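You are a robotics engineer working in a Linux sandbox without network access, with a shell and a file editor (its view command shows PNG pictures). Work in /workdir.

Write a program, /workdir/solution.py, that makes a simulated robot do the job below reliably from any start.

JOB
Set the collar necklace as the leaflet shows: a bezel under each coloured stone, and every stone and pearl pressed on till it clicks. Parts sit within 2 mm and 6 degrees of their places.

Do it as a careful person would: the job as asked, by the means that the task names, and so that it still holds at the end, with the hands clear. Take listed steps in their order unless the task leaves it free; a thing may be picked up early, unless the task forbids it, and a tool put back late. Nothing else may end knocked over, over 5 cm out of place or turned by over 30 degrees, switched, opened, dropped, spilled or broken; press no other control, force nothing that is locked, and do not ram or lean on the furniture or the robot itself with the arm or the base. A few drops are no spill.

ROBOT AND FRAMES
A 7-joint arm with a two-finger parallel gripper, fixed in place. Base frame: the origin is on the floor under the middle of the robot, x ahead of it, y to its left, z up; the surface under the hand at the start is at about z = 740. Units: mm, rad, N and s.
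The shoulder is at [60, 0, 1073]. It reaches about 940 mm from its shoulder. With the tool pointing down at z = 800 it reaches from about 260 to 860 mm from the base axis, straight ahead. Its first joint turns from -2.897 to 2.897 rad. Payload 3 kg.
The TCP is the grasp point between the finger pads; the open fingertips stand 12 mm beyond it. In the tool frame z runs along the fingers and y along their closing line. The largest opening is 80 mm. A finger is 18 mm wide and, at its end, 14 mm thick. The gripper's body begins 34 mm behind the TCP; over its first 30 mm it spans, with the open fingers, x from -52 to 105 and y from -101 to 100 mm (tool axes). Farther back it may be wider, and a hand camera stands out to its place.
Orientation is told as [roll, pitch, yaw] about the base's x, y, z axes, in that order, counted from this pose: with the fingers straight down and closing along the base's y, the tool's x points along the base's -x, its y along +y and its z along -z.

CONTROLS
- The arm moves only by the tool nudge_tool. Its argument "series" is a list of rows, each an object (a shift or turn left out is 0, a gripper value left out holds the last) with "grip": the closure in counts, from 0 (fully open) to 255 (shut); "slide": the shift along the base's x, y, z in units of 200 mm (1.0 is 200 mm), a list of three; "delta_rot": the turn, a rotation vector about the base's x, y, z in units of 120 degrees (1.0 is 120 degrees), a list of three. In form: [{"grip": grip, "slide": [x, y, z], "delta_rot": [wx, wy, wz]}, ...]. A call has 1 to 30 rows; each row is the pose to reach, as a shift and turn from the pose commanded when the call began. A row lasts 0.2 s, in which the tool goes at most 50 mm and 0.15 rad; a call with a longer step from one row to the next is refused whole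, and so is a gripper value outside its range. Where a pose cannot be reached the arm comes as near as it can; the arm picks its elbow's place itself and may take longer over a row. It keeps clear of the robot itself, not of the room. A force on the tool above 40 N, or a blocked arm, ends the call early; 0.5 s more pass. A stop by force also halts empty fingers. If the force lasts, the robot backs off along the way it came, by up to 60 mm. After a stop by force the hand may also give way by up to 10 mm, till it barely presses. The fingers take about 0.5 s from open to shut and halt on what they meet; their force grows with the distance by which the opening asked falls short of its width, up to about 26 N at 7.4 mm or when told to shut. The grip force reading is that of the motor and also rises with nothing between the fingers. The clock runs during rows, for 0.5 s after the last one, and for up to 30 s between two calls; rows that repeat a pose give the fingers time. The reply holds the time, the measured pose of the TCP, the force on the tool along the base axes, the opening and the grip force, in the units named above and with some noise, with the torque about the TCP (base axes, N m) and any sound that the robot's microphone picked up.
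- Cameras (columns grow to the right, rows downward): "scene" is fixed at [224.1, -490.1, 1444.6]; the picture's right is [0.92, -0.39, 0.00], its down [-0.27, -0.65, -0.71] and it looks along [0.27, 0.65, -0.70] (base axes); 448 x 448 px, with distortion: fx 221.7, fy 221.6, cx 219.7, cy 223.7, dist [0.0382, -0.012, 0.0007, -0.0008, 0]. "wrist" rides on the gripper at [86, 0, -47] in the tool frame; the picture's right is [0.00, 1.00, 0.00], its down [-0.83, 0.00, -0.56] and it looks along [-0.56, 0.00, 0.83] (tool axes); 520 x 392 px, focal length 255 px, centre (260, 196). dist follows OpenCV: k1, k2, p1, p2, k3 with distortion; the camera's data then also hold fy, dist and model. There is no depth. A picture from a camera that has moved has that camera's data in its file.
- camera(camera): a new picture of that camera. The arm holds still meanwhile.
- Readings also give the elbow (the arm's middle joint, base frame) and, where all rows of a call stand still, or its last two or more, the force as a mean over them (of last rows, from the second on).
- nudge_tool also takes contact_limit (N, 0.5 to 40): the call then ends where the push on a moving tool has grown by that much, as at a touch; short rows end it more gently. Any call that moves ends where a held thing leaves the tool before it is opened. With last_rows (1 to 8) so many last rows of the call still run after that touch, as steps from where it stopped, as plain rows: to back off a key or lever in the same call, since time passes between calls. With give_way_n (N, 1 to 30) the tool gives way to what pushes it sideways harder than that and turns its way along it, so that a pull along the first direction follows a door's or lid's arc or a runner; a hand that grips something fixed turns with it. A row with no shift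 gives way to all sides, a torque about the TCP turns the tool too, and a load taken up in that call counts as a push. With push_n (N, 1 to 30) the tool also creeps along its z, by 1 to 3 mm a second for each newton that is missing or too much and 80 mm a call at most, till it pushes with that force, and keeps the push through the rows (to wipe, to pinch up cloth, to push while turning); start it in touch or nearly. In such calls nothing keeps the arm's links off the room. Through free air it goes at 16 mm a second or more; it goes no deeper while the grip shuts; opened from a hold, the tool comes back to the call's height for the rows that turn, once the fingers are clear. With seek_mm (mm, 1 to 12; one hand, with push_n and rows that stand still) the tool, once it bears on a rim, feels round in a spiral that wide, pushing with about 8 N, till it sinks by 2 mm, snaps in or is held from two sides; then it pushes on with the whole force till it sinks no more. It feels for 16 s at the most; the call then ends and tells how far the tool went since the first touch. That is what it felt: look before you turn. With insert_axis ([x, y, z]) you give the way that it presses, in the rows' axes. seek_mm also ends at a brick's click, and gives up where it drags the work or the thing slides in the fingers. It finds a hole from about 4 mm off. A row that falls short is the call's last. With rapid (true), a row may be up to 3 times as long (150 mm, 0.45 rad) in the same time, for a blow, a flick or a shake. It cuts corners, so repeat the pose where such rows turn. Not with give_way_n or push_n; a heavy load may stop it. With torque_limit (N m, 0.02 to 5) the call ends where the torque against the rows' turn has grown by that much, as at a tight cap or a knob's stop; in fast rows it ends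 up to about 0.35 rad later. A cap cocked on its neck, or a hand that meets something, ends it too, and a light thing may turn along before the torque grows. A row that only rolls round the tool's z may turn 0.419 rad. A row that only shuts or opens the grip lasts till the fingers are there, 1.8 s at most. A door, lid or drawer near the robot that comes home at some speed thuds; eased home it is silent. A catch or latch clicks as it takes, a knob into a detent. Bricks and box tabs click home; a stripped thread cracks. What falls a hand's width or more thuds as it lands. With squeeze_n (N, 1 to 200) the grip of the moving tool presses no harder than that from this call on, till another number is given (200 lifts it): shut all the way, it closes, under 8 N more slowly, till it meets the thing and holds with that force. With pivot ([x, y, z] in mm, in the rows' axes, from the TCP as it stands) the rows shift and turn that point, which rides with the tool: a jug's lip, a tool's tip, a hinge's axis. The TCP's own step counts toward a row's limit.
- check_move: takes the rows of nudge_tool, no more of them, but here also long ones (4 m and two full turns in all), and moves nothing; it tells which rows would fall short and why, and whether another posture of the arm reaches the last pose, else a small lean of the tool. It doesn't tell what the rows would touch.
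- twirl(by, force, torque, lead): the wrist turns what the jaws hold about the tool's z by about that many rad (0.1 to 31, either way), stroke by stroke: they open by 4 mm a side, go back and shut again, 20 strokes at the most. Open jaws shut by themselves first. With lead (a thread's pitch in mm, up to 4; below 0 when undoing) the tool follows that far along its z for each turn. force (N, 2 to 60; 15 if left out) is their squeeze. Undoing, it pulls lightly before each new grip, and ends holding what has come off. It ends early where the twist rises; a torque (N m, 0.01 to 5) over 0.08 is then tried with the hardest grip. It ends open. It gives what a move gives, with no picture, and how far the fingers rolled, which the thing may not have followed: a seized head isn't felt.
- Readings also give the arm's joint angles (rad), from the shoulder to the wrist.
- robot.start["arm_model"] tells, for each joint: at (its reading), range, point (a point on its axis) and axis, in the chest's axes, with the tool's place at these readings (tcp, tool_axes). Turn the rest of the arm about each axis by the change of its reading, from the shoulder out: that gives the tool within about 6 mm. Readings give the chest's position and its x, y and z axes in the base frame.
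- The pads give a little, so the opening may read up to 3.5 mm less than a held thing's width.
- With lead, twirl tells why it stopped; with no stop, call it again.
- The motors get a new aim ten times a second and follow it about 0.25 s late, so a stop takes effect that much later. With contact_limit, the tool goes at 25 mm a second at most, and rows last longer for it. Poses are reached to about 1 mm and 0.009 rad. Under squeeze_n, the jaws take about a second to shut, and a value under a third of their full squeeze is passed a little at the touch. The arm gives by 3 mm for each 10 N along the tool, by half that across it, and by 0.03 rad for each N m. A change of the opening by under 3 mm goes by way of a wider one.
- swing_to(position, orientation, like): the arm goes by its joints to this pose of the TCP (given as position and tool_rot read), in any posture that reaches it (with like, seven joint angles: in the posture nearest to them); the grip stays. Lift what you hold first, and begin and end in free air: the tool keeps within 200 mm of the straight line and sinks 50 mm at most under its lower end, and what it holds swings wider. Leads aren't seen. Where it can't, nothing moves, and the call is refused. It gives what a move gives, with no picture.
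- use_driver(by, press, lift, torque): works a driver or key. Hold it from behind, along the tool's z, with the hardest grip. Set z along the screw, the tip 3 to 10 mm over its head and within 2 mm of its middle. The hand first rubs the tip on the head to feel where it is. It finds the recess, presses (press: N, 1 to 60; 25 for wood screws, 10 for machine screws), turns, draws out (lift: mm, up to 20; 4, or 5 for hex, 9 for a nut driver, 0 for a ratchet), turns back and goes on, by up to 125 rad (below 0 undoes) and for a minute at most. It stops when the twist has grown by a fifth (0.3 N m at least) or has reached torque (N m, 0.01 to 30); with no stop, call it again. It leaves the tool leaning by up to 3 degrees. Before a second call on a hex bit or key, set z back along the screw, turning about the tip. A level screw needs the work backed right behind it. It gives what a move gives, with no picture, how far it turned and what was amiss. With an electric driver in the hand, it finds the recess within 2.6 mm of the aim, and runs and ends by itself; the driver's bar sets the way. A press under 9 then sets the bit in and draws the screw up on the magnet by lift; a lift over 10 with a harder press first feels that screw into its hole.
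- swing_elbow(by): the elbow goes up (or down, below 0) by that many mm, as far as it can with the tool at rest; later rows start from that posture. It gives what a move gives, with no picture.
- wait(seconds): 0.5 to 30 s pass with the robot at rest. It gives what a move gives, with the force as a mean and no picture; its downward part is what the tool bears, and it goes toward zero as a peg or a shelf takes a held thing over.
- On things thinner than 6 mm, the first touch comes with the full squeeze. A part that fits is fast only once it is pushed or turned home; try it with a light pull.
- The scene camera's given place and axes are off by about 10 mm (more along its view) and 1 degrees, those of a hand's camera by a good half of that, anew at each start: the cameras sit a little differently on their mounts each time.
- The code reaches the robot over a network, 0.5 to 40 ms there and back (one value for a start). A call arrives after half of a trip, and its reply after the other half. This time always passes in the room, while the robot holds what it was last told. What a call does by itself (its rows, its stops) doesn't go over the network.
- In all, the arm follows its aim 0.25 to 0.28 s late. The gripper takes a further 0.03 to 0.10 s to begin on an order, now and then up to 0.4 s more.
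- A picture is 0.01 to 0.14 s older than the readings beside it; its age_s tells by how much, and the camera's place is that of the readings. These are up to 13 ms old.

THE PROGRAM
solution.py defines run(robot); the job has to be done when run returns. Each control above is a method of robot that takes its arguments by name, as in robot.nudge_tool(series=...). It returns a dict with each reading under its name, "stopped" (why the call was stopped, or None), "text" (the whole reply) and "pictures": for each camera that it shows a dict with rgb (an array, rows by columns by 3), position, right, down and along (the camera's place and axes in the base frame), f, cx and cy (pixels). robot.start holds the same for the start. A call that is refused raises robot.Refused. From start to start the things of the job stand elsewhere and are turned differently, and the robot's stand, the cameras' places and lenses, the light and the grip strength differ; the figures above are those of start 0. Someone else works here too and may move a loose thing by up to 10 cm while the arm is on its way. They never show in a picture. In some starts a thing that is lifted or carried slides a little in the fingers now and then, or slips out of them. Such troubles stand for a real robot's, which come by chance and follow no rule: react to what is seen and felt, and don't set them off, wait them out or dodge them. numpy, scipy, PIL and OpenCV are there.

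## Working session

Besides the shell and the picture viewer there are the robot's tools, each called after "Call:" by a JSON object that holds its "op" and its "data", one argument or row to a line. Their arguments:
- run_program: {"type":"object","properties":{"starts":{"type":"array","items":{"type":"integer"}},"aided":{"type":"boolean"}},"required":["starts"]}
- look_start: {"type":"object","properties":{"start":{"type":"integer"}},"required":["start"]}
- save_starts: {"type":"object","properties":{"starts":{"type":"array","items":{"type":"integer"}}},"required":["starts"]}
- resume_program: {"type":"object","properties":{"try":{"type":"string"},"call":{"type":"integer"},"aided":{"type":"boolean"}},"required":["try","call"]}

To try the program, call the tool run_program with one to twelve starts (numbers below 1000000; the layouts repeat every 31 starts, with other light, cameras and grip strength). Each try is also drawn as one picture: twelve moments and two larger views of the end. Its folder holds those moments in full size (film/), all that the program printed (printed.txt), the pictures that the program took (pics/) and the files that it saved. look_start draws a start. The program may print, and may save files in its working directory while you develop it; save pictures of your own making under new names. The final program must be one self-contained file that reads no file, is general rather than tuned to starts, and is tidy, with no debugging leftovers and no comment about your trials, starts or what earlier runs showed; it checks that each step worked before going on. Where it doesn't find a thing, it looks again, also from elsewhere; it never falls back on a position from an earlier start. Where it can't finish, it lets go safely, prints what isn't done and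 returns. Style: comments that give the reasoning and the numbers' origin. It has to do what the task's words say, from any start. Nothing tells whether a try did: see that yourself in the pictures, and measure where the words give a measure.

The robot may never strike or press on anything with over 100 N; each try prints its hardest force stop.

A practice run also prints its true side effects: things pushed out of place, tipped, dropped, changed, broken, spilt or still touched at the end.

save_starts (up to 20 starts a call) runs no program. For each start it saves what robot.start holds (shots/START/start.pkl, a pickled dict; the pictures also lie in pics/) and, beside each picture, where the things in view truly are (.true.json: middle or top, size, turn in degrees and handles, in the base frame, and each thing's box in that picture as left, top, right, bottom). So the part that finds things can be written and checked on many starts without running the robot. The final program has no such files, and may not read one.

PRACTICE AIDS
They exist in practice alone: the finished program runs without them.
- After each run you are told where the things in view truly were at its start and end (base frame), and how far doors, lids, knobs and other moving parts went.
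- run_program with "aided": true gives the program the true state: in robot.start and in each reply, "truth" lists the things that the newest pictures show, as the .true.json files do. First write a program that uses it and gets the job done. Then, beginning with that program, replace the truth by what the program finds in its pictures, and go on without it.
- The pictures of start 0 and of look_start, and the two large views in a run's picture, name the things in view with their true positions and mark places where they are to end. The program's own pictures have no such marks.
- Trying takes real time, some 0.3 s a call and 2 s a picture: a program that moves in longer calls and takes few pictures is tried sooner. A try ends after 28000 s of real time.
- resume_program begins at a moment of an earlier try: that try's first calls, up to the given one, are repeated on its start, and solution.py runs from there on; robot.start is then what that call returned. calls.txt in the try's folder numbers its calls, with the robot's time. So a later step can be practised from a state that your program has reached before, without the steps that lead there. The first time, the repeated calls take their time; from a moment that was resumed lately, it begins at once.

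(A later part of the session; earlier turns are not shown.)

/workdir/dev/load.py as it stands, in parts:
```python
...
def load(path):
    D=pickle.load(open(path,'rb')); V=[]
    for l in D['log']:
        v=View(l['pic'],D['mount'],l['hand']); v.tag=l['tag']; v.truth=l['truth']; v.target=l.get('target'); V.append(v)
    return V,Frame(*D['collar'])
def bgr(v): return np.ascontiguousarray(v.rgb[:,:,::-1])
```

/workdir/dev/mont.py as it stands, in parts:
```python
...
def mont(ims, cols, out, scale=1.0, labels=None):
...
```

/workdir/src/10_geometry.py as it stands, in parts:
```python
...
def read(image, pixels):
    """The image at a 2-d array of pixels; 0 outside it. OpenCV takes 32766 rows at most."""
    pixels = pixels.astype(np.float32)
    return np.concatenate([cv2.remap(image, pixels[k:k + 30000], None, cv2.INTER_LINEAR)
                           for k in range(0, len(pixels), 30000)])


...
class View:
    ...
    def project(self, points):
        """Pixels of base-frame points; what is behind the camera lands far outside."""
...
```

```bash
cd /workdir; ls; ls src dev runs; cat src/10_geometry.py src/20_collar.py
```

```text
dev
pics
runs
shots
solution.py
src
start0
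view
dev:
X0.npy
base.py
cal1.py
cal2.py
cal3.py
collect.py
load.py
mont.py
t_coarse.py
x0.npy

runs:
002_start1
003_start0
004_start0
005_start0
006_start0
007_start0
007_start1
008_start3
008_start6
009_start0
009_start1
009_start12
009_start14
009_start15
009_start2
009_start4
009_start5
009_start6
009_start7
009_start8
009_start9

src:
10_geometry.py
20_collar.py
30_bench.py
50_arm.py
55_routes.py
import cv2
import numpy as np
from scipy import ndimage
from scipy.optimize import least_squares
from scipy.spatial.transform import Rotation

UP = np.array([0.0, 0.0, 1.0])
DEG = np.pi / 180


# ---------------------------------------------------------------------------------------------
# Geometry
# ---------------------------------------------------------------------------------------------

def wrap(angle):
    return (angle + np.pi) % (2 * np.pi) - np.pi


def unit(vectors):
    return vectors / np.maximum(np.linalg.norm(vectors, axis=-1, keepdims=True), 1e-9)


def heading(angle):
    """The level unit vector(s) at this angle from the base's x."""
    angle = np.asarray(angle, float)
    return np.stack([np.cos(angle), np.sin(angle), np.zeros_like(angle)], -1)


def grid(*axes):
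    """Every combination of the axes' values, one to a row."""
    return np.stack(np.meshgrid(*axes, indexing="ij"), -1).reshape(-1, len(axes))


def read(image, pixels):
    """The image at a 2-d array of pixels; 0 outside it. OpenCV takes 32766 rows at most."""
    pixels = pixels.astype(np.float32)
    return np.concatenate([cv2.remap(image, pixels[k:k + 30000], None, cv2.INTER_LINEAR)
                           for k in range(0, len(pixels), 30000)])


def tool_axes(yaw, lean):
    """The tool's x, y, z as columns. The hand camera looks toward yaw; a lean above 0 swings
    the fingertips that way too, about the closing line."""
    yaw, lean = np.broadcast_arrays(np.asarray(yaw, float), np.asarray(lean, float))
    y = heading(yaw + np.pi / 2)
    z = heading(yaw) * np.sin(lean)[..., None] - UP * np.cos(lean)[..., None]
    return np.stack([np.cross(y, z), y, z], -1)


class Frame:
    """A level frame on the bench: u points away from the person at work, v to their left."""

    def __init__(self, x, y, z, yaw):
        self.origin, self.yaw = np.array([x, y, z], float), float(yaw)
        self.axes = np.column_stack([heading(yaw), heading(yaw + np.pi / 2), UP])

    def to_base(self, local):
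        return self.origin + np.asarray(local, float) @ self.axes.T

    def to_local(self, points):
        return (np.asarray(points, float) - self.origin) @ self.axes


# Corners of a finger in the tool's axes, y counted outward from its pad. It is 18 by 14 mm at its
# end, 12 mm beyond the TCP, and thickens toward the gripper's body, 34 mm behind the TCP.
TIP = 12.0
FINGER = np.array([(x * wide, y * thick, z) for wide, thick, z in ((9, 14, TIP), (9, 16, -6), (11, 28, -34))
                   for x in (-1, 1) for y in (0, 1)], float)


def both_fingers(points, opening):
    return [(points + [0, opening / 2, 0]) * [1, side, 1] for side in (-1, 1)]


class View:
    """A picture with its camera. mount is the camera's error on its mount: a shift (mm) and a
    rotation vector, both in the camera's own axes. hand is (TCP, tool axes, opening)."""

    def __init__(self, picture, mount=np.zeros(6), hand=None):
        self.hand = hand
        self.rgb = np.ascontiguousarray(picture["rgb"])
        left, _, right = np.linalg.svd(np.column_stack([picture[k] for k in ("right", "down", "along")]))
        self.given = np.array(picture["position"], float), left @ right
        self.focal = np.array([picture["f"], picture.get("fy", picture["f"])])
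        self.centre = np.array([picture["cx"], picture["cy"]])
        self.radial = picture.get("dist", [0.0, 0.0])[:2]
        self.set_mount(mount)

    def set_mount(self, mount):
        position, axes = self.given
        self.eye = position + axes @ mount[:3]
        self.axes = axes @ Rotation.from_rotvec(mount[3:6]).as_matrix()

    def project(self, points):
        """Pixels of base-frame points; what is behind the camera lands far outside."""
        seen = (points - self.eye) @ self.axes
        flat = np.clip(seen[..., :2] / np.maximum(seen[..., 2:], 1e-3), -2, 2)
        if self.radial[0]:
            r2 = (flat ** 2).sum(-1, keepdims=True)
            flat = flat * (1 + self.radial[0] * r2 + self.radial[1] * r2 ** 2)
        return flat * self.focal + self.centre

    def scale(self, point):
        """Pixels to a mm at that point."""
        return self.focal[0] / max((point - self.eye) @ self.axes[:, 2], 1.0)

    def shows(self, pixels, border=0):
        rows, columns = self.rgb.shape[:2]
        x, y = pixels[..., 0], pixels[..., 1]
        return (x >= border) & (x <= columns - 1 - border) & (y >= border) & (y <= rows - 1 - border)

    def unhidden(self, margin=4):
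        """1 where the picture shows the room, 0 on the fingers and that many pixels round them."""
        mask = np.ones(self.rgb.shape[:2], np.float32)
        if self.hand:
            position, axes, opening = self.hand
            for finger in both_fingers(FINGER, opening):
                cv2.fillConvexPoly(mask, cv2.convexHull(self.project(position + finger @ axes.T).astype(np.int32)), 0)
        return cv2.erode(mask, np.ones((2 * margin + 1,) * 2, np.uint8))

    def sample(self, image, points):
        """The image at a 2-d array of base-frame points; 0 outside the picture."""
        return read(image, self.project(points))

    def log_grey(self):
        """In logarithms a shadow only adds a constant; the offset keeps the grain in the dark small."""
        return np.log(self.rgb.astype(np.float32).mean(2) + 12)


# ---------------------------------------------------------------------------------------------
# The collar
# ---------------------------------------------------------------------------------------------

# Measured in overhead pictures. The collar's frame has its origin in the middle of the neck ring,
# at the height of the bench top. Angles count from the collar's front (-u) toward +v.
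BENCH_Z = 740.0
BLOCK_BOX = (-143, 70, -130, 130)
BLOCK_TOP, PLATE_TOP, STUD_MIDDLE, STUD_TOP = 24.0, 26.0, 27.6, 34.5
RING_RADIUS = 64
PLATE_EDGE = [(0, 133), (20, 133), (40, 133), (60, 132), (70, 130), (75, 124), (80, 114), (85, 98), (90, 66)]
STUD_PLACES = [(111.7, 21.5 * k) for k in range(-3, 4)] + [(79.8, a) for a in (-53.7, -17.0, 17.0, 53.7)]


def on_collar(radius, degrees, height=0.0):
    return np.array([-radius * np.cos(degrees * DEG), radius * np.sin(degrees * DEG), height])


STUDS = np.array([on_collar(radius, degrees, STUD_MIDDLE) for radius, degrees in STUD_PLACES])


def collar_template(yaw, cell, half):
    """The dark crescent on its pale block from above (rows along x, columns along y), and its mask."""
    def draw(image, local, value):
        corners = Frame(0, 0, 0, yaw).to_base(local)[:, 1::-1] / cell + half
        cv2.fillPoly(image, [np.round(corners * 16).astype(np.int32)], value, shift=4)

    mask = np.zeros((2 * half + 1,) * 2, np.float32)
    u0, u1, v0, v1 = BLOCK_BOX
    draw(mask, [(u0, v0, 0), (u1, v0, 0), (u1, v1, 0), (u0, v1, 0)], 1.0)
    image = np.ones_like(mask)
    outline = [on_collar(r, -a) for a, r in PLATE_EDGE[::-1]] + [on_collar(r, a) for a, r in PLATE_EDGE]
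    draw(image, outline + [on_collar(RING_RADIUS, a) for a in range(90, -91, -15)], 0.0)
    return cv2.GaussianBlur(image, (0, 0), 0.7), mask


def match_collar(view):
    """The likeliest place of the collar in one picture, within the arm's reach: (correlation, Frame)."""
    cell, half = 8.0, 25
    xs, ys = np.arange(-300, 1100, cell), np.arange(-1050, 1050, cell)
    plane = grid(xs, ys, [BENCH_Z + PLATE_TOP]).reshape(len(xs), len(ys), 3)
    grey = cv2.GaussianBlur(view.log_grey(), (0, 0), 0.8)
    shown = np.floor(view.sample(view.unhidden(15), plane) + 0.01)
    top = view.sample(grey - grey.mean(), plane) * shown
    reach = np.hypot(plane[..., 0], plane[..., 1])
    best = 0.0, None
    for yaw in np.arange(-120, 121, 7.5) * DEG:
        pattern, mask = collar_template(yaw, cell, half)

        def total(image, kernel):
            return cv2.filter2D(image, -1, kernel * mask, borderType=cv2.BORDER_CONSTANT)

        # Correlation over the shown cells alone, so that a collar cut by the picture's edge counts.
        n = np.maximum(total(shown, 1), 1)
        a, b = total(top, 1) / n, total(shown, pattern) / n
        spread = (total(top * top, 1) / n - a * a + 0.01) * (total(shown, pattern ** 2) / n - b * b + 0.01)
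        score = (total(top, pattern) / n - a * b) / np.sqrt(np.maximum(spread, 1e-6)) * np.sqrt(n / mask.sum())
        # The collar's front is toward the robot's side of the bench.
        facing = plane[..., :2] @ heading(yaw)[:2] > 0.3 * reach
        score[~facing | (reach < 300) | (reach > 950)] = 0
        i, j = np.unravel_index(score.argmax(), score.shape)
        if score[i, j] > best[0]:
            best = float(score[i, j]), Frame(xs[i], ys[j], BENCH_Z, yaw)
    return best


def goldness(view):
    """High on yellow metal, about 0 on the blue plate and in its white glare."""
    rgb = cv2.GaussianBlur(view.rgb.astype(np.float32), (0, 0), 0.7)
    return (rgb[..., :2].mean(2) - rgb[..., 2]) / (rgb.mean(2) + 25)


def match_studs(view, guess):
    """Slides the stud pattern round a rough guess: (how gold the middling stud is, Frame).
    The height is searched too, since it stands in for the camera's unknown error along its view."""
    cell, half = 2.0, 110
    steps = np.arange(-half, half + 1) * cell
    ring = np.zeros((11, 11), np.uint8)
    cv2.circle(ring, (5, 5), 4, 1)
    gold, best = goldness(view), (0.0, guess)
    for lift in range(-21, 22, 7):
        plane = grid(steps, steps, [STUD_MIDDLE + lift]).reshape(len(steps), len(steps), 3)
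        top = cv2.GaussianBlur(view.sample(gold, guess.to_base(plane)), (0, 0), 0.8)
        # A stud is golder than everything 8 mm from it, which the rim and the ring are not.
        spots = cv2.dilate(top - cv2.dilate(top, ring), np.ones((2, 2), np.uint8))
        for turn in np.arange(-12, 13, 1.5) * DEG:
            cells = np.round(Frame(0, 0, 0, turn).to_base(STUDS)[:, :2] / cell).astype(int) + half
            stack = np.array([spots[i - 25:i + 26, j - 25:j + 26] for i, j in cells])
            score = np.clip(stack, 0, 0.3).mean(0)
            i, j = np.unravel_index(score.argmax(), score.shape)
            if score[i, j] > best[0]:
                origin = guess.to_base([(i - 25.5) * cell, (j - 25.5) * cell, lift])
                best = float(score[i, j]), Frame(*origin, guess.yaw + turn)
    return best


def find_studs(view, collar, slack, among=range(len(STUDS))):
    """{stud: pixel of its middle} for the bare studs seen within slack mm of where they should be."""
    gold, found = goldness(view), {}
    for stud in among:
        point = collar.to_base(STUDS[stud])
        pixel, scale = view.project(point), view.scale(point)
        half = int((7 + slack) * scale) + 2
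        if not view.shows(pixel, half + 1):
            continue
        x, y = np.round(pixel).astype(int)
        patch = gold[y - half:y + half + 1, x - half:x + half + 1]
        plate, metal = np.percentile(patch, 25), np.sort(patch, axis=None)[-int(15 * scale ** 2) - 1]
        if metal - plate < 0.25:
            continue
        fine = cv2.resize(patch, None, fx=4, fy=4, interpolation=cv2.INTER_CUBIC)
        blobs = ndimage.binary_fill_holes(fine > plate + 0.45 * (metal - plate)).astype(np.uint8)
        _, _, stats, middles = cv2.connectedComponentsWithStats(blobs)
        for (left, top, width, height, area), middle in zip(stats[1:], middles[1:]):
            whole = min(left, top) > 0 and max(left + width, top + height) < len(fine)
            # A stud's outline (a 9.5 mm flange and its post) covers about 80 square mm.
            if whole and 50 < area / (4 * scale) ** 2 < 125:
                found[stud] = np.array([x, y]) - half + (middle + 0.5) / 4 - 0.5
    return found


def adjust(sightings, collar, mount):
    """The camera's mount and the collar's frame that best explain all [(view, studs found)]:
    (mount, collar, median error in pixels)."""
    def errors(x):
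        frame, rows = Frame(*x[6:]), []
        for view, found in sightings:
            view.set_mount(x[:6])
            rows += [view.project(frame.to_base(STUDS[stud])) - pixel for stud, pixel in found.items()]
        # The stated tolerances keep the first, still ambiguous, views in bounds.
        return np.concatenate(rows + [x[:3] / 25, x[3:6] / 0.04, [(x[8] - BENCH_Z) / 15]])

    fit = least_squares(errors, np.r_[mount, collar.origin, collar.yaw], loss="soft_l1", f_scale=0.4,
                        x_scale=[1, 1, 1, 0.005, 0.005, 0.005, 1, 1, 1, 0.01])
    return fit.x[:6], Frame(*fit.x[6:]), float(np.median(np.abs(errors(fit.x)[:-7])))
```

```bash
cd /workdir; cat src/30_bench.py src/50_arm.py src/55_routes.py
```

```text
# ---------------------------------------------------------------------------------------------
# The bead boards, the leaflet, and what the hand must keep clear of
# ---------------------------------------------------------------------------------------------

BOARD_HALF, BOARD_TOP = 105.0, 6.0
# The leaflet is an A3 sheet leaning back on a stand; its frame is at the middle of its lower edge.
SHEET_HALF, SHEET_LENGTH, SHEET_LEAN, STAND_DEPTH = 210.0, 306.0, 30 * DEG, 195.0
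# On the sheet, as (to the left, up): the middles of its eight drawn collars, and its ruled lines.
DRAWN_COLLARS = [(150, 180), (50, 180), (-50, 180), (-148, 180), (150, 47), (50, 47), (-50, 60), (-150, 52)]
RULED_UP, RULED_ACROSS = (-201, -100.7, 0, 100.7, 201), (10, 141.5)
# Nothing farther than this to the side of the collar is looked at, so the hand stays out of there.
WORK_HALF_WIDTH = 630


def contrast(views, collar, places, dark, pale, limit=0.5):
    """How much darker the points `dark` are than their partners in `pale`, for a thing standing at
    each of the places (u, v, turn) in the collar's frame. A pair counts up to limit; hidden, as 0."""
    u, v = heading(collar.yaw + places[:, 2:]), heading(collar.yaw + places[:, 2:] + np.pi / 2)
    origins = collar.to_base(places * [1, 1, 0])[:, None]
    points = [(origins + u * p[:, :1] + v * p[:, 1:2] + UP * p[:, 2:]).astype(np.float32) for p in (dark, pale)]
    total = 0
    for view in views:
        image = np.dstack([cv2.GaussianBlur(view.log_grey(), (0, 0), 0.8), view.unhidden()])
        a, b = (view.sample(image, p) for p in points)
        total = total + (np.clip(b[..., 0] - a[..., 0], -limit, limit) * (a[..., 1] * b[..., 1] > 0.99)).mean(1)
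    return total / len(views)


def best_place(score, middle, rounds):
    """A grid search over (u, v, turn); each round is (half range, step) in mm and in degrees."""
    for half, step, half_turn, step_turn in rounds:
        shifts = np.arange(-half, half + 0.01, step)
        places = middle + grid(shifts, shifts, np.arange(-half_turn, half_turn + 0.01, step_turn) * DEG)
        scores = score(places, step)
        middle = places[scores.argmax()]
    return middle, float(scores.max())


def find_leaflet(views, collar):
    """(Frame, contrast) of the leaflet behind the collar: roughly by its dark drawings, then by its lines."""
    def on_sheet(points):
        w, s = np.reshape(points, (-1, 2)).T
        return np.column_stack([s * np.sin(SHEET_LEAN), w, s * np.cos(SHEET_LEAN)])

    def scorer(dark, pale, limit=0.5):
        return lambda places, _: contrast(views, collar, places, on_sheet(dark), on_sheet(pale), limit)

    drawn = np.array(DRAWN_COLLARS)[:, None]
    place, score = best_place(scorer(drawn + [(-30, 5), (-12, -7), (12, -7), (30, 5)],
                                     drawn + [(-10, 24), (-25, -28), (25, -28), (10, 24)]),
                              np.array([220.0, 0, 0]), [(200, 12.5, 35, 5), (15, 3, 6, 1)])
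    upright, level = grid(RULED_UP, [20, 100, 155, 228]), grid([-175, -125, -75, -25, 25, 75, 125, 175], RULED_ACROSS)
    place, _ = best_place(scorer(np.vstack([upright, upright, level, level]),
                                 np.vstack([upright - [4, 0], upright + [4, 0], level - [0, 4], level + [0, 4]]), 0.06),
                          place, [(18, 1.5, 6, 0.5)])
    return Frame(*collar.to_base(place * [1, 1, 0]), collar.yaw + place[2]), score


def find_board(views, collar, side):
    """(Frame, contrast) of the dark square to that side (1 left, -1 right) of the setting block."""
    def outline(half):
        along = np.linspace(-90, 90, 7)
        return np.array([(*p, BOARD_TOP) for t in along for s in (-half, half) for p in ((s, t), (t, s))])

    def score(places, step):
        # The dark felt ends 2 mm short of the board's edge.
        gap = max(step, 2.0)
        return contrast(views, collar, places, outline(BOARD_HALF - 2 - gap), outline(BOARD_HALF - 2 + gap), 1.0)

    place, found = best_place(score, np.array([-20.0, 330.0 * side, 0]),
                              [(126, 9, 24, 4), (9, 3, 4, 1), (3, 0.5, 1, 0.25)])
    return Frame(*collar.to_base(place * [1, 1, 0]), collar.yaw + place[2]), found


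def spread(xs, ys, zs):
    return grid(np.linspace(*xs), np.linspace(*ys), zs)


# The hand's underside in the tool's axes, 25 mm apart at the most: the gripper's body, the camera
# on its stalk, and both again higher up with the wrist, for the leaflet that leans over the bench.
HAND_BODY = np.vstack([spread((-52, 52, 6), (-101, 101, 10), [-34]), spread((70, 105, 3), (-45, 45, 5), [-34]),
                       spread((-52, 105, 5), (-101, 101, 7), [-100]), spread((-70, 70, 4), (-70, 70, 4), [-200])])


class HeightMap:
    """The height of whatever stands on the bench, in cells of 1 mm in the collar's frame."""
    LOW = np.array([-350, -750])

    def __init__(self, collar):
        self.collar = collar
        self.heights = np.zeros((900, 1500), np.float32)

    def copy(self):
        other = HeightMap(self.collar)
        other.heights = self.heights.copy()
        return other

    def cells(self, points):
        cells = np.round(self.collar.to_local(points)[..., :2] - self.LOW).astype(int)
        return np.clip(cells, 0, np.array(self.heights.shape) - 1)

    def add(self, outline, top):
        """Raises the inside of a convex outline (base frame) to that height over the bench."""
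        cells = self.cells(outline)
        low, high = cells.min(0), cells.max(0) + 1
        window = self.heights[low[0]:high[0], low[1]:high[1]]
        shape = cv2.fillConvexPoly(np.zeros_like(window), (cells - low)[:, ::-1].astype(np.int32), float(top))
        np.maximum(window, shape, out=window)

    def add_box(self, frame, u0, u1, v0, v1, top):
        self.add(frame.to_base([(u0, v0, 0), (u1, v0, 0), (u1, v1, 0), (u0, v1, 0)]), top)

    def add_disc(self, middle, radius, top):
        self.add(middle + radius * heading(np.arange(0, 360, 22.5) * DEG), top)

    def widened(self, margin):
        """A copy in which everything is that many mm wider on all sides."""
        other = HeightMap(self.collar)
        other.heights = cv2.dilate(self.heights, cv2.getStructuringElement(cv2.MORPH_ELLIPSE, (2 * margin + 1,) * 2))
        return other

    def under(self, points):
        """The z (base frame) of what lies under the points."""
        cells = self.cells(points)
        return self.heights[cells[..., 0], cells[..., 1]] + self.collar.origin[2]

    def clearance(self, positions, axes, points):
        """The least height of these tool points over the map, for each pose."""
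        placed = positions[..., None, :] + points @ np.swapaxes(axes, -1, -2)
        return (placed[..., 2] - self.under(placed)).min(-1)


def fixed_things(collar, boards, leaflet):
    """The map without the parts."""
    things = HeightMap(collar)
    for board in boards:
        things.add_box(board, -BOARD_HALF, BOARD_HALF, -BOARD_HALF, BOARD_HALF, BOARD_TOP)
    things.add_box(collar, *BLOCK_BOX, BLOCK_TOP)
    outline = [on_collar(r, -a) for a, r in PLATE_EDGE[::-1]] + [on_collar(r, a) for a, r in PLATE_EDGE]
    things.add(collar.to_base(outline), PLATE_TOP)
    for angle in range(0, 360, 3):
        things.add_disc(collar.to_base(on_collar(RING_RADIUS, angle)), 2.5, PLATE_TOP + 2)
    # The block's wooden stops, beside the collar and behind it.
    for box in ((-50, -23, 124, 136), (-50, -23, -136, -124), (59, 72, -46, 46)):
        things.add_box(collar, *box, 32)
    for stud in collar.to_base(STUDS):
        things.add_disc(stud, 4.8, PLATE_TOP + 2)
        things.add_disc(stud, 2.6, STUD_TOP)
    # The leaflet as a ramp, taken 4 mm too large for the error of its fit.
    for up in np.arange(0, SHEET_LENGTH, 6):
        things.add_box(leaflet, up * np.sin(SHEET_LEAN) - 4, STAND_DEPTH, -SHEET_HALF - 4, SHEET_HALF + 4,
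                       (up + 6) * np.cos(SHEET_LEAN))
    for side in (-1, 1):
        things.add_box(collar, -350, 550, side * WORK_HALF_WIDTH, side * 750, 120)
    return things


# ---------------------------------------------------------------------------------------------
# The arm
# ---------------------------------------------------------------------------------------------

CAMERA_AT = np.array([86.0, 0.0, -47.0])
CAMERA_SLANT = 34.2 * DEG
ROW_SHIFT, ROW_TURN, CALL_ROWS = 48.0, 0.144, 30


class Pose:
    def __init__(self, position, yaw, lean=0.0):
        self.position, self.yaw, self.lean = np.array(position, float), float(yaw), float(lean)
        self.axes = tool_axes(yaw, lean)

    def shifted(self, shift):
        return Pose(self.position + shift, self.yaw, self.lean)

    def at_height(self, z):
        return self.shifted((z - self.position[2]) * UP)

    def steps_to(self, goal, step=ROW_SHIFT):
        """Evenly spaced poses up to the goal, each within one row's limits of the one before."""
        shift, yaw, lean = goal.position - self.position, goal.yaw - self.yaw, goal.lean - self.lean
        n = int(np.ceil(max(np.linalg.norm(shift) / step, np.hypot(yaw, lean) / ROW_TURN, 1e-6)))
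        return [Pose(self.position + shift * t, self.yaw + yaw * t, self.lean + lean * t)
                for t in np.arange(1, n + 1) / n]


def camera_pose(target, distance, slant, yaw, lean=0.0):
    """The pose whose camera sees the target from that distance, along a ray slanting toward yaw."""
    eye = target - distance * (heading(yaw) * np.sin(slant) - UP * np.cos(slant))
    return Pose(eye - tool_axes(yaw, lean) @ CAMERA_AT, yaw, lean)


class Arm:
    """Rows count from the commanded pose, which no reading tells, so it is tracked here."""

    def __init__(self, robot):
        self.robot, self.reading = robot, robot.start
        self.mount = np.zeros(6)
        self.counts = 0
        self.aim_axes = self.axes
        self.aim = Pose(self.position, robot.start["tool_rot"][2])
        joints = robot.start["arm_model"]["point"]
        self.shoulder = np.array(robot.start["chest position"]) + joints[0]

    @property
    def position(self):
        return np.array(self.reading["position"], float)

    @property
    def axes(self):
        return Rotation.from_euler("xyz", self.reading["tool_rot"]).as_matrix() @ tool_axes(0, 0)

    @property
    def opening(self):
        return self.reading["grip_width"]

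    def bearing(self, position):
        return np.arctan2(position[..., 1] - self.shoulder[1], position[..., 0] - self.shoulder[0])

    def stretch(self, position, axes):
        """From shoulder to wrist. The wrist is 207 mm up the tool and 88 mm across it, toward the
        shoulder; upper arm and forearm together are 719 mm long (all from the arm model)."""
        z = axes[..., 2]
        line = position - 207 * z - self.shoulder
        along = (line * z).sum(-1)
        return np.hypot(along, np.linalg.norm(line - along[..., None] * z, axis=-1) - 88)

    def reaches(self, position, yaw, lean, stretch=705):
        """The last joint allows -2.08 to 3.65 rad from the bearing; a margin is left for the elbow."""
        turn = yaw - self.bearing(position)
        length = self.stretch(position, tool_axes(yaw, lean))
        return (length < stretch) & (length > 215) & (turn > -1.85) & (turn < 3.4)

    def move(self, *goals, step=ROW_SHIFT, opening=None, rest=0, **options):
        """Goes straight through the goals; False if the robot stopped on the way."""
        if opening is not None:
            self.counts = int(np.clip(round(255 * (1 - opening / 80)), 0, 255))
        poses = [self.aim]
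        for goal in goals:
            poses += poses[-1].steps_to(goal, step)
        poses = poses[1:] + [poses[-1]] * rest
        while poses:
            # A rotation vector wraps at half a turn, so a call turns by less.
            n = next((k for k, pose in enumerate(poses) if k == CALL_ROWS or abs(pose.yaw - self.aim.yaw) > 2.8),
                     len(poses))
            if not self.call(poses[:n], options):
                return False
            poses = poses[n:]
        return True

    def call(self, poses, options):
        rows = [{"grip": self.counts,
                 "slide": ((pose.position - self.aim.position) / 200).tolist(),
                 "delta_rot": (Rotation.from_matrix(pose.axes @ self.aim_axes.T).as_rotvec() / (120 * DEG)).tolist()}
                for pose in poses]
        start = self.aim
        self.reading = self.robot.nudge_tool(series=rows, **options)
        stopped = self.reading["stopped"]
        if not stopped:
            self.aim, self.aim_axes = poses[-1], poses[-1].axes
        elif "on the row's line" in stopped:
            way = [start] + poses
            fine = [pose for a, b in zip(way, way[1:]) for pose in [a] + a.steps_to(b, 0.2)]
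            self.aim = min(fine, key=lambda pose: np.linalg.norm(pose.position - self.position)
                           + 20 * np.linalg.norm(pose.axes - self.axes))
            self.aim_axes = self.aim.axes
        else:
            self.aim_axes = self.axes
            y, z = self.aim_axes[:, 1], self.aim_axes[:, 2]
            yaw = start.yaw + wrap(np.arctan2(-y[0], y[1]) - start.yaw)
            self.aim = Pose(self.position, yaw, np.arcsin(z @ heading(yaw)))
        return not stopped

    def look(self):
        picture = self.robot.camera(camera="wrist")["pictures"]["wrist"]
        return View(picture, self.mount, (self.position, self.axes, self.opening))


def hand_is_clear(room, positions, axes, opening, reach=0.0):
    """For each pose: do the hand, the fingers and a part that reaches so far past the fingertips
    stay over the (widened) map?"""
    fingers = np.vstack(both_fingers(FINGER, opening) + [[[x, 0, TIP + reach] for x in (-10, 0, 10)]])
    return room.clearance(positions, axes, np.vstack([HAND_BODY, fingers])) > 4


def plan_route(arm, room, goal, opening, reach=0.0):
    """Waypoints to the goal, or None. The lowest way that is clear comes first, so that a part that
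    slips has little height to fall; then ways that are higher or drawn back from the leaflet."""
    def drawn_back(pose, z, back):
        return pose.at_height(max(z, pose.position[2])).shifted(-back * room.collar.axes[:, 0])

    def clear(way):
        poses = [pose for a, b in zip(way, way[1:]) for pose in a.steps_to(b, 12)]
        positions, axes = np.array([p.position for p in poses]), np.array([p.axes for p in poses])
        # Straight up from the start and straight down to the goal is the caller's to check.
        upright = [np.linalg.norm((positions - end.position)[:, :2], axis=1) < 0.5 for end in (way[0], way[-1])]
        alike = [np.abs(axes - end.axes).max((1, 2)) < 1e-6 for end in (way[0], way[-1])]
        exempt = (upright[0] & alike[0]) | (upright[1] & alike[1])
        stretch = arm.stretch(positions, axes)
        return (exempt | hand_is_clear(room, positions, axes, opening, reach) & (stretch < 717) & (stretch > 200)).all()

    start, bench = arm.aim, room.collar.origin[2]
    for back_start, back_goal in ((0, 0), (60, 0), (0, 60), (60, 60), (130, 130), (220, 220)):
        for height in (0, 45, 60, 75, 95, 130, 180):
            z = bench + height
            way = [start, drawn_back(start, z, 0), drawn_back(start, z, back_start),
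                   drawn_back(goal, z, back_goal), drawn_back(goal, z, 0), goal]
            way = [start] + [b for a, b in zip(way, way[1:])
                             if np.abs(b.position - a.position).max() > 0.01 or np.abs(b.axes - a.axes).max() > 1e-6]
            if len(way) == 1 or clear(way):
                return way[1:]
    return None


def viewpoints(arm, room, target, distance, slant, yaw):
    """Poses that see the target about as asked and are reached and clear, the nearest to the wish first."""
    options = grid(np.arange(-120, 181, 15), np.arange(-20, 31, 10), np.arange(-5, 60, 5), [1, 1.25, 1.6])
    yaws, leans, slants = yaw + options[:, 0] * DEG, options[:, 1] * DEG, options[:, 2] * DEG
    axes = tool_axes(yaws, leans)
    rays = heading(yaws) * np.sin(slants)[:, None] - UP * np.cos(slants)[:, None]
    positions = target - distance * options[:, 3:] * rays - axes @ CAMERA_AT
    # The picture ends 37 degrees above the camera's axis, and the fingers begin 17 degrees below it.
    off_axis = slants - leans - CAMERA_SLANT
    good = np.flatnonzero(arm.reaches(positions, yaws, leans) & (off_axis > -25 * DEG) & (off_axis < 13 * DEG))
    good = good[hand_is_clear(room, positions[good] - 8 * UP, axes[good], 80)]
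    cost = np.abs(slants - slant) + 0.3 * np.abs(yaws - yaw) + 0.5 * np.abs(leans) + options[:, 3]
    return [Pose(positions[k], yaws[k], leans[k]) for k in good[np.argsort(cost[good])][:12]]
```

```bash
cd /workdir; cat dev/collect.py dev/load.py dev/mont.py
```

```text
import pickle, time
def run(robot):
    arm=Arm(robot); log=[]; t0=time.time()
    def look(tag):
        r=robot.camera(camera='wrist'); v=View(r['pictures']['wrist'],arm.mount,(arm.position,arm.axes,arm.opening))
        log.append(dict(tag=tag,pic=r['pictures']['wrist'],hand=v.hand,truth=r['truth'])); return v
    cands=[match_collar(View(p)) for p in robot.start['pictures'].values()]
    collar=None
    for k in range(5):
        cands.sort(key=lambda c:-c[0]); sc,F=cands.pop(0)
        mid=F.to_base([-60,0,26]); yaw=float(arm.bearing(mid))
        P=camera_pose(mid,390,20*DEG,yaw,-15*DEG); P=P.at_height(max(P.position[2],1040))
        r=np.linalg.norm(P.position[:2]); P=P.shifted(np.r_[P.position[:2]*(np.clip(r,330,520)/r-1),0])
        arm.move(P); v=look('high'); sc2,F2=match_collar(v); ss,F3=match_studs(v,F2)
        print('cand',round(sc,2),F.origin,round(sc2,2),F2.origin,'studs',round(ss,3),F3.origin.round(),F3.yaw/DEG)
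        if ss>0.08: collar=F3; break
        cands.append((sc2,F2))
    S=[(v,find_studs(v,collar,4))]
    arm.mount,collar,e=adjust(S,collar,arm.mount); pass
    for dy,d,sl,lean in((0,230,15,-20),(-60,200,15,-20),(-60,190,42,10),(0,175,35,0),(60,190,42,10),(60,200,15,-20)):
        arm.move(camera_pose(collar.to_base([-70,0,28]),d,sl*DEG,collar.yaw+dy*DEG,lean*DEG)); v=look('cal')
        S.append((v,find_studs(v,collar,6)))
        arm.mount,collar,e=adjust(S,collar,arm.mount); pass
    Y=collar.yaw; print([len(f) for _,f in S],arm.mount[:3].round(1),collar.origin.round(2),round(collar.yaw/DEG,2),round(e,2))
    arm.move(Pose(collar.to_base([-40,0,250]),Y,12*DEG)); lv=look('leaflet')
    L,sc=find_leaflet([S[1][0],S[4][0],lv],collar); print('leaflet',L.to_base([98,0,0]).round(),round(L.yaw/DEG,1),round(sc,2),collar.to_local(L.origin).round(),[(t['centre'],t['yaw']+90) for l in log for t in l['truth'] if t['name']=='leaflet'][:1])
    room=fixed_things(collar,[],L).widened(12)
    def see(target,d,sl,yaw,tag):
        for P in viewpoints(arm,room,target,d,sl*DEG,yaw):
            w=plan_route(arm,room,P,80)
            if w is not None:
                if not arm.move(*w): print('STOP',arm.reading['stopped'])
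                return look(tag)
        print('no view',target)
    B=[]
    for side in (1,-1):
        vs=[see(collar.to_base([u,vv*side,0]),320,sl,Y,'survey') for u,vv,sl in ((0,380,20),(-60,250,10))[::-side]]
        b,sc=find_board(vs,collar,side); B.append(b); print('board',collar.to_local(b.origin).round(1),round((b.yaw-Y)/DEG,1),round(sc,2))
    parts={}
    for l in log:
        for t in l['truth']:
            if 'snap' in t['name'] or 'bezel' in t['name']: parts[tuple(t['centre'])]=t
    todo=sorted(parts.values(),key=lambda t:collar.to_local(t['centre'])[1]); print(len(todo),'parts')
    H=fixed_things(collar,B,L)
    for t in todo: H.add_disc(np.array(t['centre']),15,t['foot_top_z'][1]-740)
    room=H.widened(12)
    for k,t in enumerate(todo):
        if t['tilt']==0 and 'pearl' not in t['name'] and k%2: continue
        c=np.array(t['centre'])
        for tag,d,sl in (('A',150,12),('B',135,42)):
            if see(c,d,sl,Y,tag): log[-1]['target']=t
    pickle.dump(dict(log=log,mount=arm.mount,collar=np.r_[collar.origin,collar.yaw],frames=[np.r_[f.origin,f.yaw] for f in B+[L]]),open('data.pkl','wb'))
    print('wall',time.time()-t0)
import pickle,glob,time,sys
sys.path.insert(0,'/workdir/dev')
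from mont import mont
for _f in sorted(glob.glob('/workdir/src/*.py')): exec(compile(open(_f).read(),_f,'exec'))
np.set_printoptions(suppress=True,linewidth=170)
def load(path):
    D=pickle.load(open(path,'rb')); V=[]
    for l in D['log']:
        v=View(l['pic'],D['mount'],l['hand']); v.tag=l['tag']; v.truth=l['truth']; v.target=l.get('target'); V.append(v)
    return V,Frame(*D['collar'])
def bgr(v): return np.ascontiguousarray(v.rgb[:,:,::-1])
import sys, cv2, numpy as np
def mont(ims, cols, out, scale=1.0, labels=None):
    h=max(i.shape[0] for i in ims); w=max(i.shape[1] for i in ims)
    rows=(len(ims)+cols-1)//cols
    M=np.zeros((rows*h,cols*w,3),np.uint8)
    for k,i in enumerate(ims):
        if i.ndim==2: i=cv2.cvtColor(i,cv2.COLOR_GRAY2BGR)
        i=i.copy()
        if labels: cv2.putText(i,str(labels[k]),(2,12),0,0.45,(0,255,255),1)
        M[k//cols*h:k//cols*h+i.shape[0],k%cols*w:k%cols*w+i.shape[1]]=i
    if scale!=1: M=cv2.resize(M,None,fx=scale,fy=scale,interpolation=cv2.INTER_CUBIC if scale>1 else cv2.INTER_AREA)
    cv2.imwrite(out,M)
if __name__=='__main__':
    out=sys.argv[1]; cols=int(sys.argv[2]); sc=float(sys.argv[3])
    mont([cv2.imread(f) for f in sys.argv[4:]],cols,out,sc,[f.split('/')[-3][-8:]+'/'+f.split('/')[-1][:3] if f.count('/')>1 else f for f in sys.argv[4:]])
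```

View /workdir/start0/pics/000_scene.png

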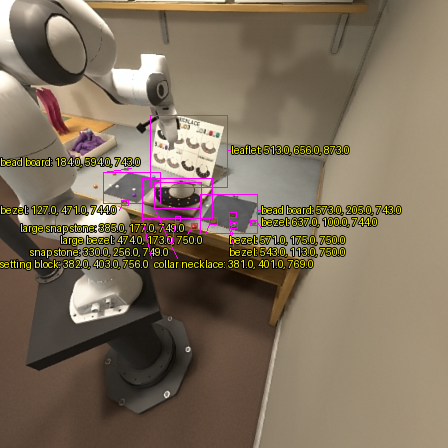

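```bash
cd /workdir; cat > /tmp/a.py <<'E'
exec(open('dev/load.py').read())
V,C=load('runs/009_start1/data.pkl')
print([v.tag for v in V])
for t in V[8].truth: print(t)
ims=[bgr(v) for v in V if v.tag in('survey','leaflet','high')]
mont(ims,3,'view/a.png')
E
python3 /tmp/a.py
```

```text
['high', 'cal', 'cal', 'cal', 'cal', 'cal', 'cal', 'leaflet', 'survey', 'survey', 'survey', 'survey', 'A', 'B', 'A', 'B', 'A', 'B', 'A', 'B', 'A', 'B', 'A', 'B', 'A', 'B', 'A', 'B', 'A', 'B', 'A', 'B', 'A', 'B']
{'name': 'bezel', 'centre': [604.0, -60.0, 749.0], 'size': [28.0, 27.0, 8.0], 'yaw': 79.0, 'tilt': 19, 'foot_top_z': [739.0, 759.0]}
{'name': 'bezel', 'centre': [383.0, 398.0, 747.0], 'size': [28.0, 27.0, 8.0], 'yaw': 133.0, 'tilt': 13, 'foot_top_z': [739.0, 755.0]}
{'name': 'large bezel', 'centre': [603.0, -322.0, 744.0], 'size': [34.0, 32.0, 8.0], 'yaw': 88.0, 'tilt': 0, 'foot_top_z': [740.0, 747.0]}
{'name': 'bezel', 'centre': [365.0, -178.0, 744.0], 'size': [28.0, 27.0, 8.0], 'yaw': 39.0, 'tilt': 0, 'foot_top_z': [740.0, 747.0]}
{'name': 'bezel', 'centre': [572.0, 291.0, 750.0], 'size': [28.0, 27.0, 8.0], 'yaw': 9.0, 'tilt': 0, 'foot_top_z': [746.0, 753.0]}
{'name': 'bezel', 'centre': [641.0, -239.0, 744.0], 'size': [28.0, 27.0, 8.0], 'yaw': 96.0, 'tilt': 0, 'foot_top_z': [740.0, 747.0]}
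{'name': 'snap stone', 'centre': [652.0, 388.0, 749.0], 'size': [20.0, 19.0, 17.0], 'yaw': -172.0, 'tilt': 0, 'foot_top_z': [740.0, 757.0]}
{'name': 'snap stone', 'centre': [605.0, 558.0, 749.0], 'size': [20.0, 19.0, 17.0], 'yaw': 100.0, 'tilt': 0, 'foot_top_z': [740.0, 757.0]}
{'name': 'snap stone', 'centre': [593.0, 391.0, 755.0], 'size': [20.0, 19.0, 17.0], 'yaw': -73.0, 'tilt': 0, 'foot_top_z': [746.0, 763.0]}
{'name': 'large snap stone', 'centre': [368.0, -252.0, 749.0], 'size': [26.0, 25.0, 18.0], 'yaw': 58.0, 'tilt': 0, 'foot_top_z': [740.0, 758.0]}
{'name': 'snap stone', 'centre': [480.0, -187.0, 755.0], 'size': [20.0, 19.0, 17.0], 'yaw': -175.0, 'tilt': 0, 'foot_top_z': [746.0, 763.0]}
{'name': 'snap stone', 'centre': [657.0, 534.0, 749.0], 'size': [20.0, 19.0, 17.0], 'yaw': -96.0, 'tilt': 0, 'foot_top_z': [740.0, 757.0]}
{'name': 'snap stone', 'centre': [539.0, -185.0, 755.0], 'size': [20.0, 19.0, 17.0], 'yaw': -70.0, 'tilt': 0, 'foot_top_z': [746.0, 763.0]}
{'name': 'snap pearl', 'centre': [383.0, 329.0, 747.0], 'size': [15.0, 14.0, 13.0], 'yaw': -46.0, 'tilt': 0, 'foot_top_z': [740.0, 753.0]}
{'name': 'snap pearl', 'centre': [420.0, 545.0, 747.0], 'size': [15.0, 14.0, 13.0], 'yaw': 48.0, 'tilt': 0, 'foot_top_z': [740.0, 753.0]}
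{'name': 'snap pearl', 'centre': [388.0, 445.0, 747.0], 'size': [15.0, 14.0, 13.0], 'yaw': 93.0, 'tilt': 90, 'foot_top_z': [737.0, 757.0]}
```

View /workdir/view/a.png

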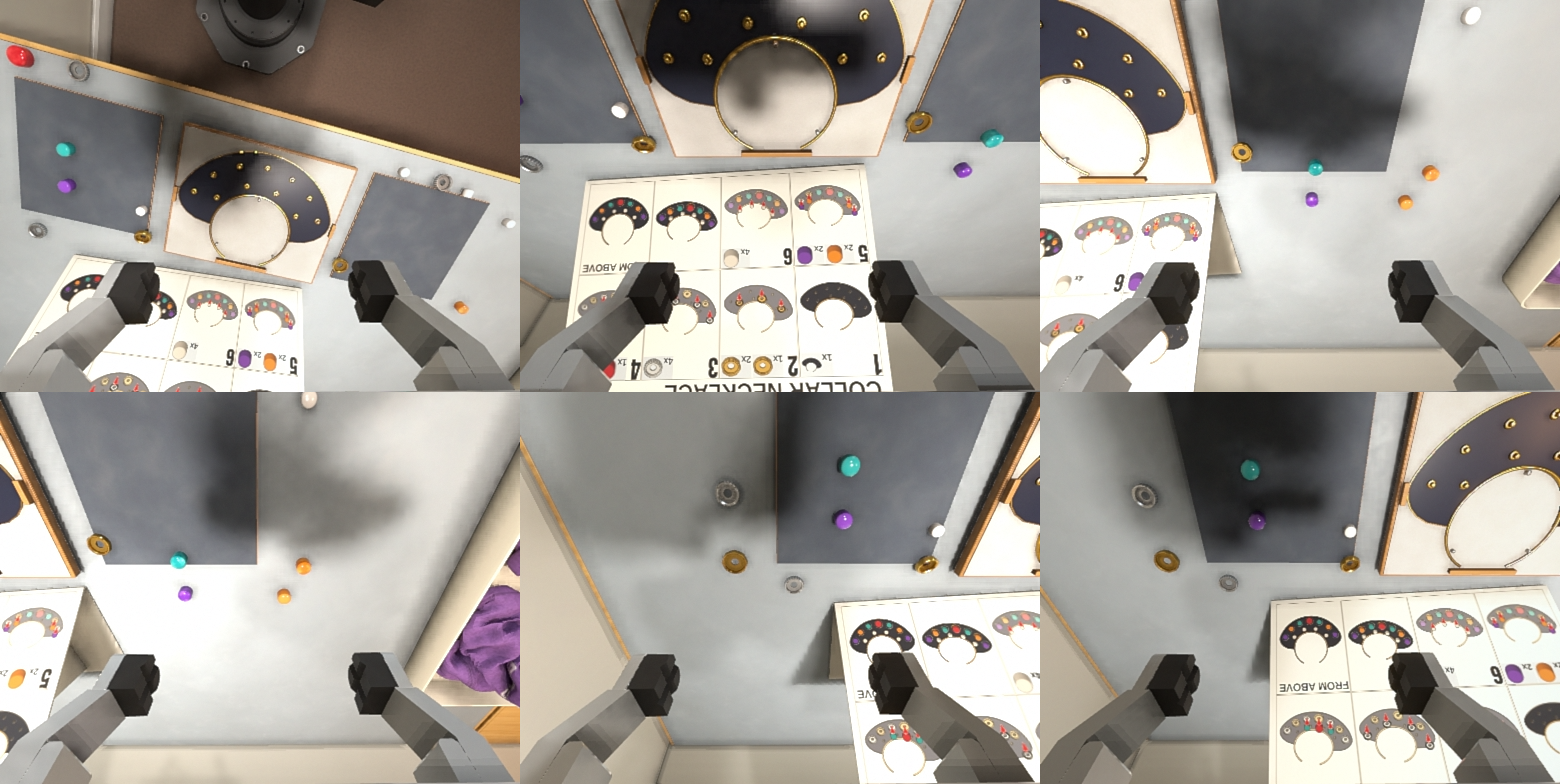

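```bash
cd /workdir; cat > /tmp/a.py <<'E'
exec(open('dev/load.py').read())
ims=[];lab=[]
for s in (1,4,6,9):
    V,C=load(f'runs/009_start{s}/data.pkl')
    for v in V:
        if v.tag in 'AB' and v.target:
            c=np.array(v.target['centre']); p=v.project(c); h=42
            im=cv2.getRectSubPix(bgr(v),(2*h,2*h),tuple(map(float,p)))
            ims.append(cv2.resize(im,None,fx=1.7,fy=1.7,interpolation=cv2.INTER_CUBIC)); lab.append(f"{s}{v.tag} t{v.target['tilt']}")
print(len(ims))
mont(ims[:96],12,'view/a.png',1,lab)
E
python3 /tmp/a.py
```

```text
86
```

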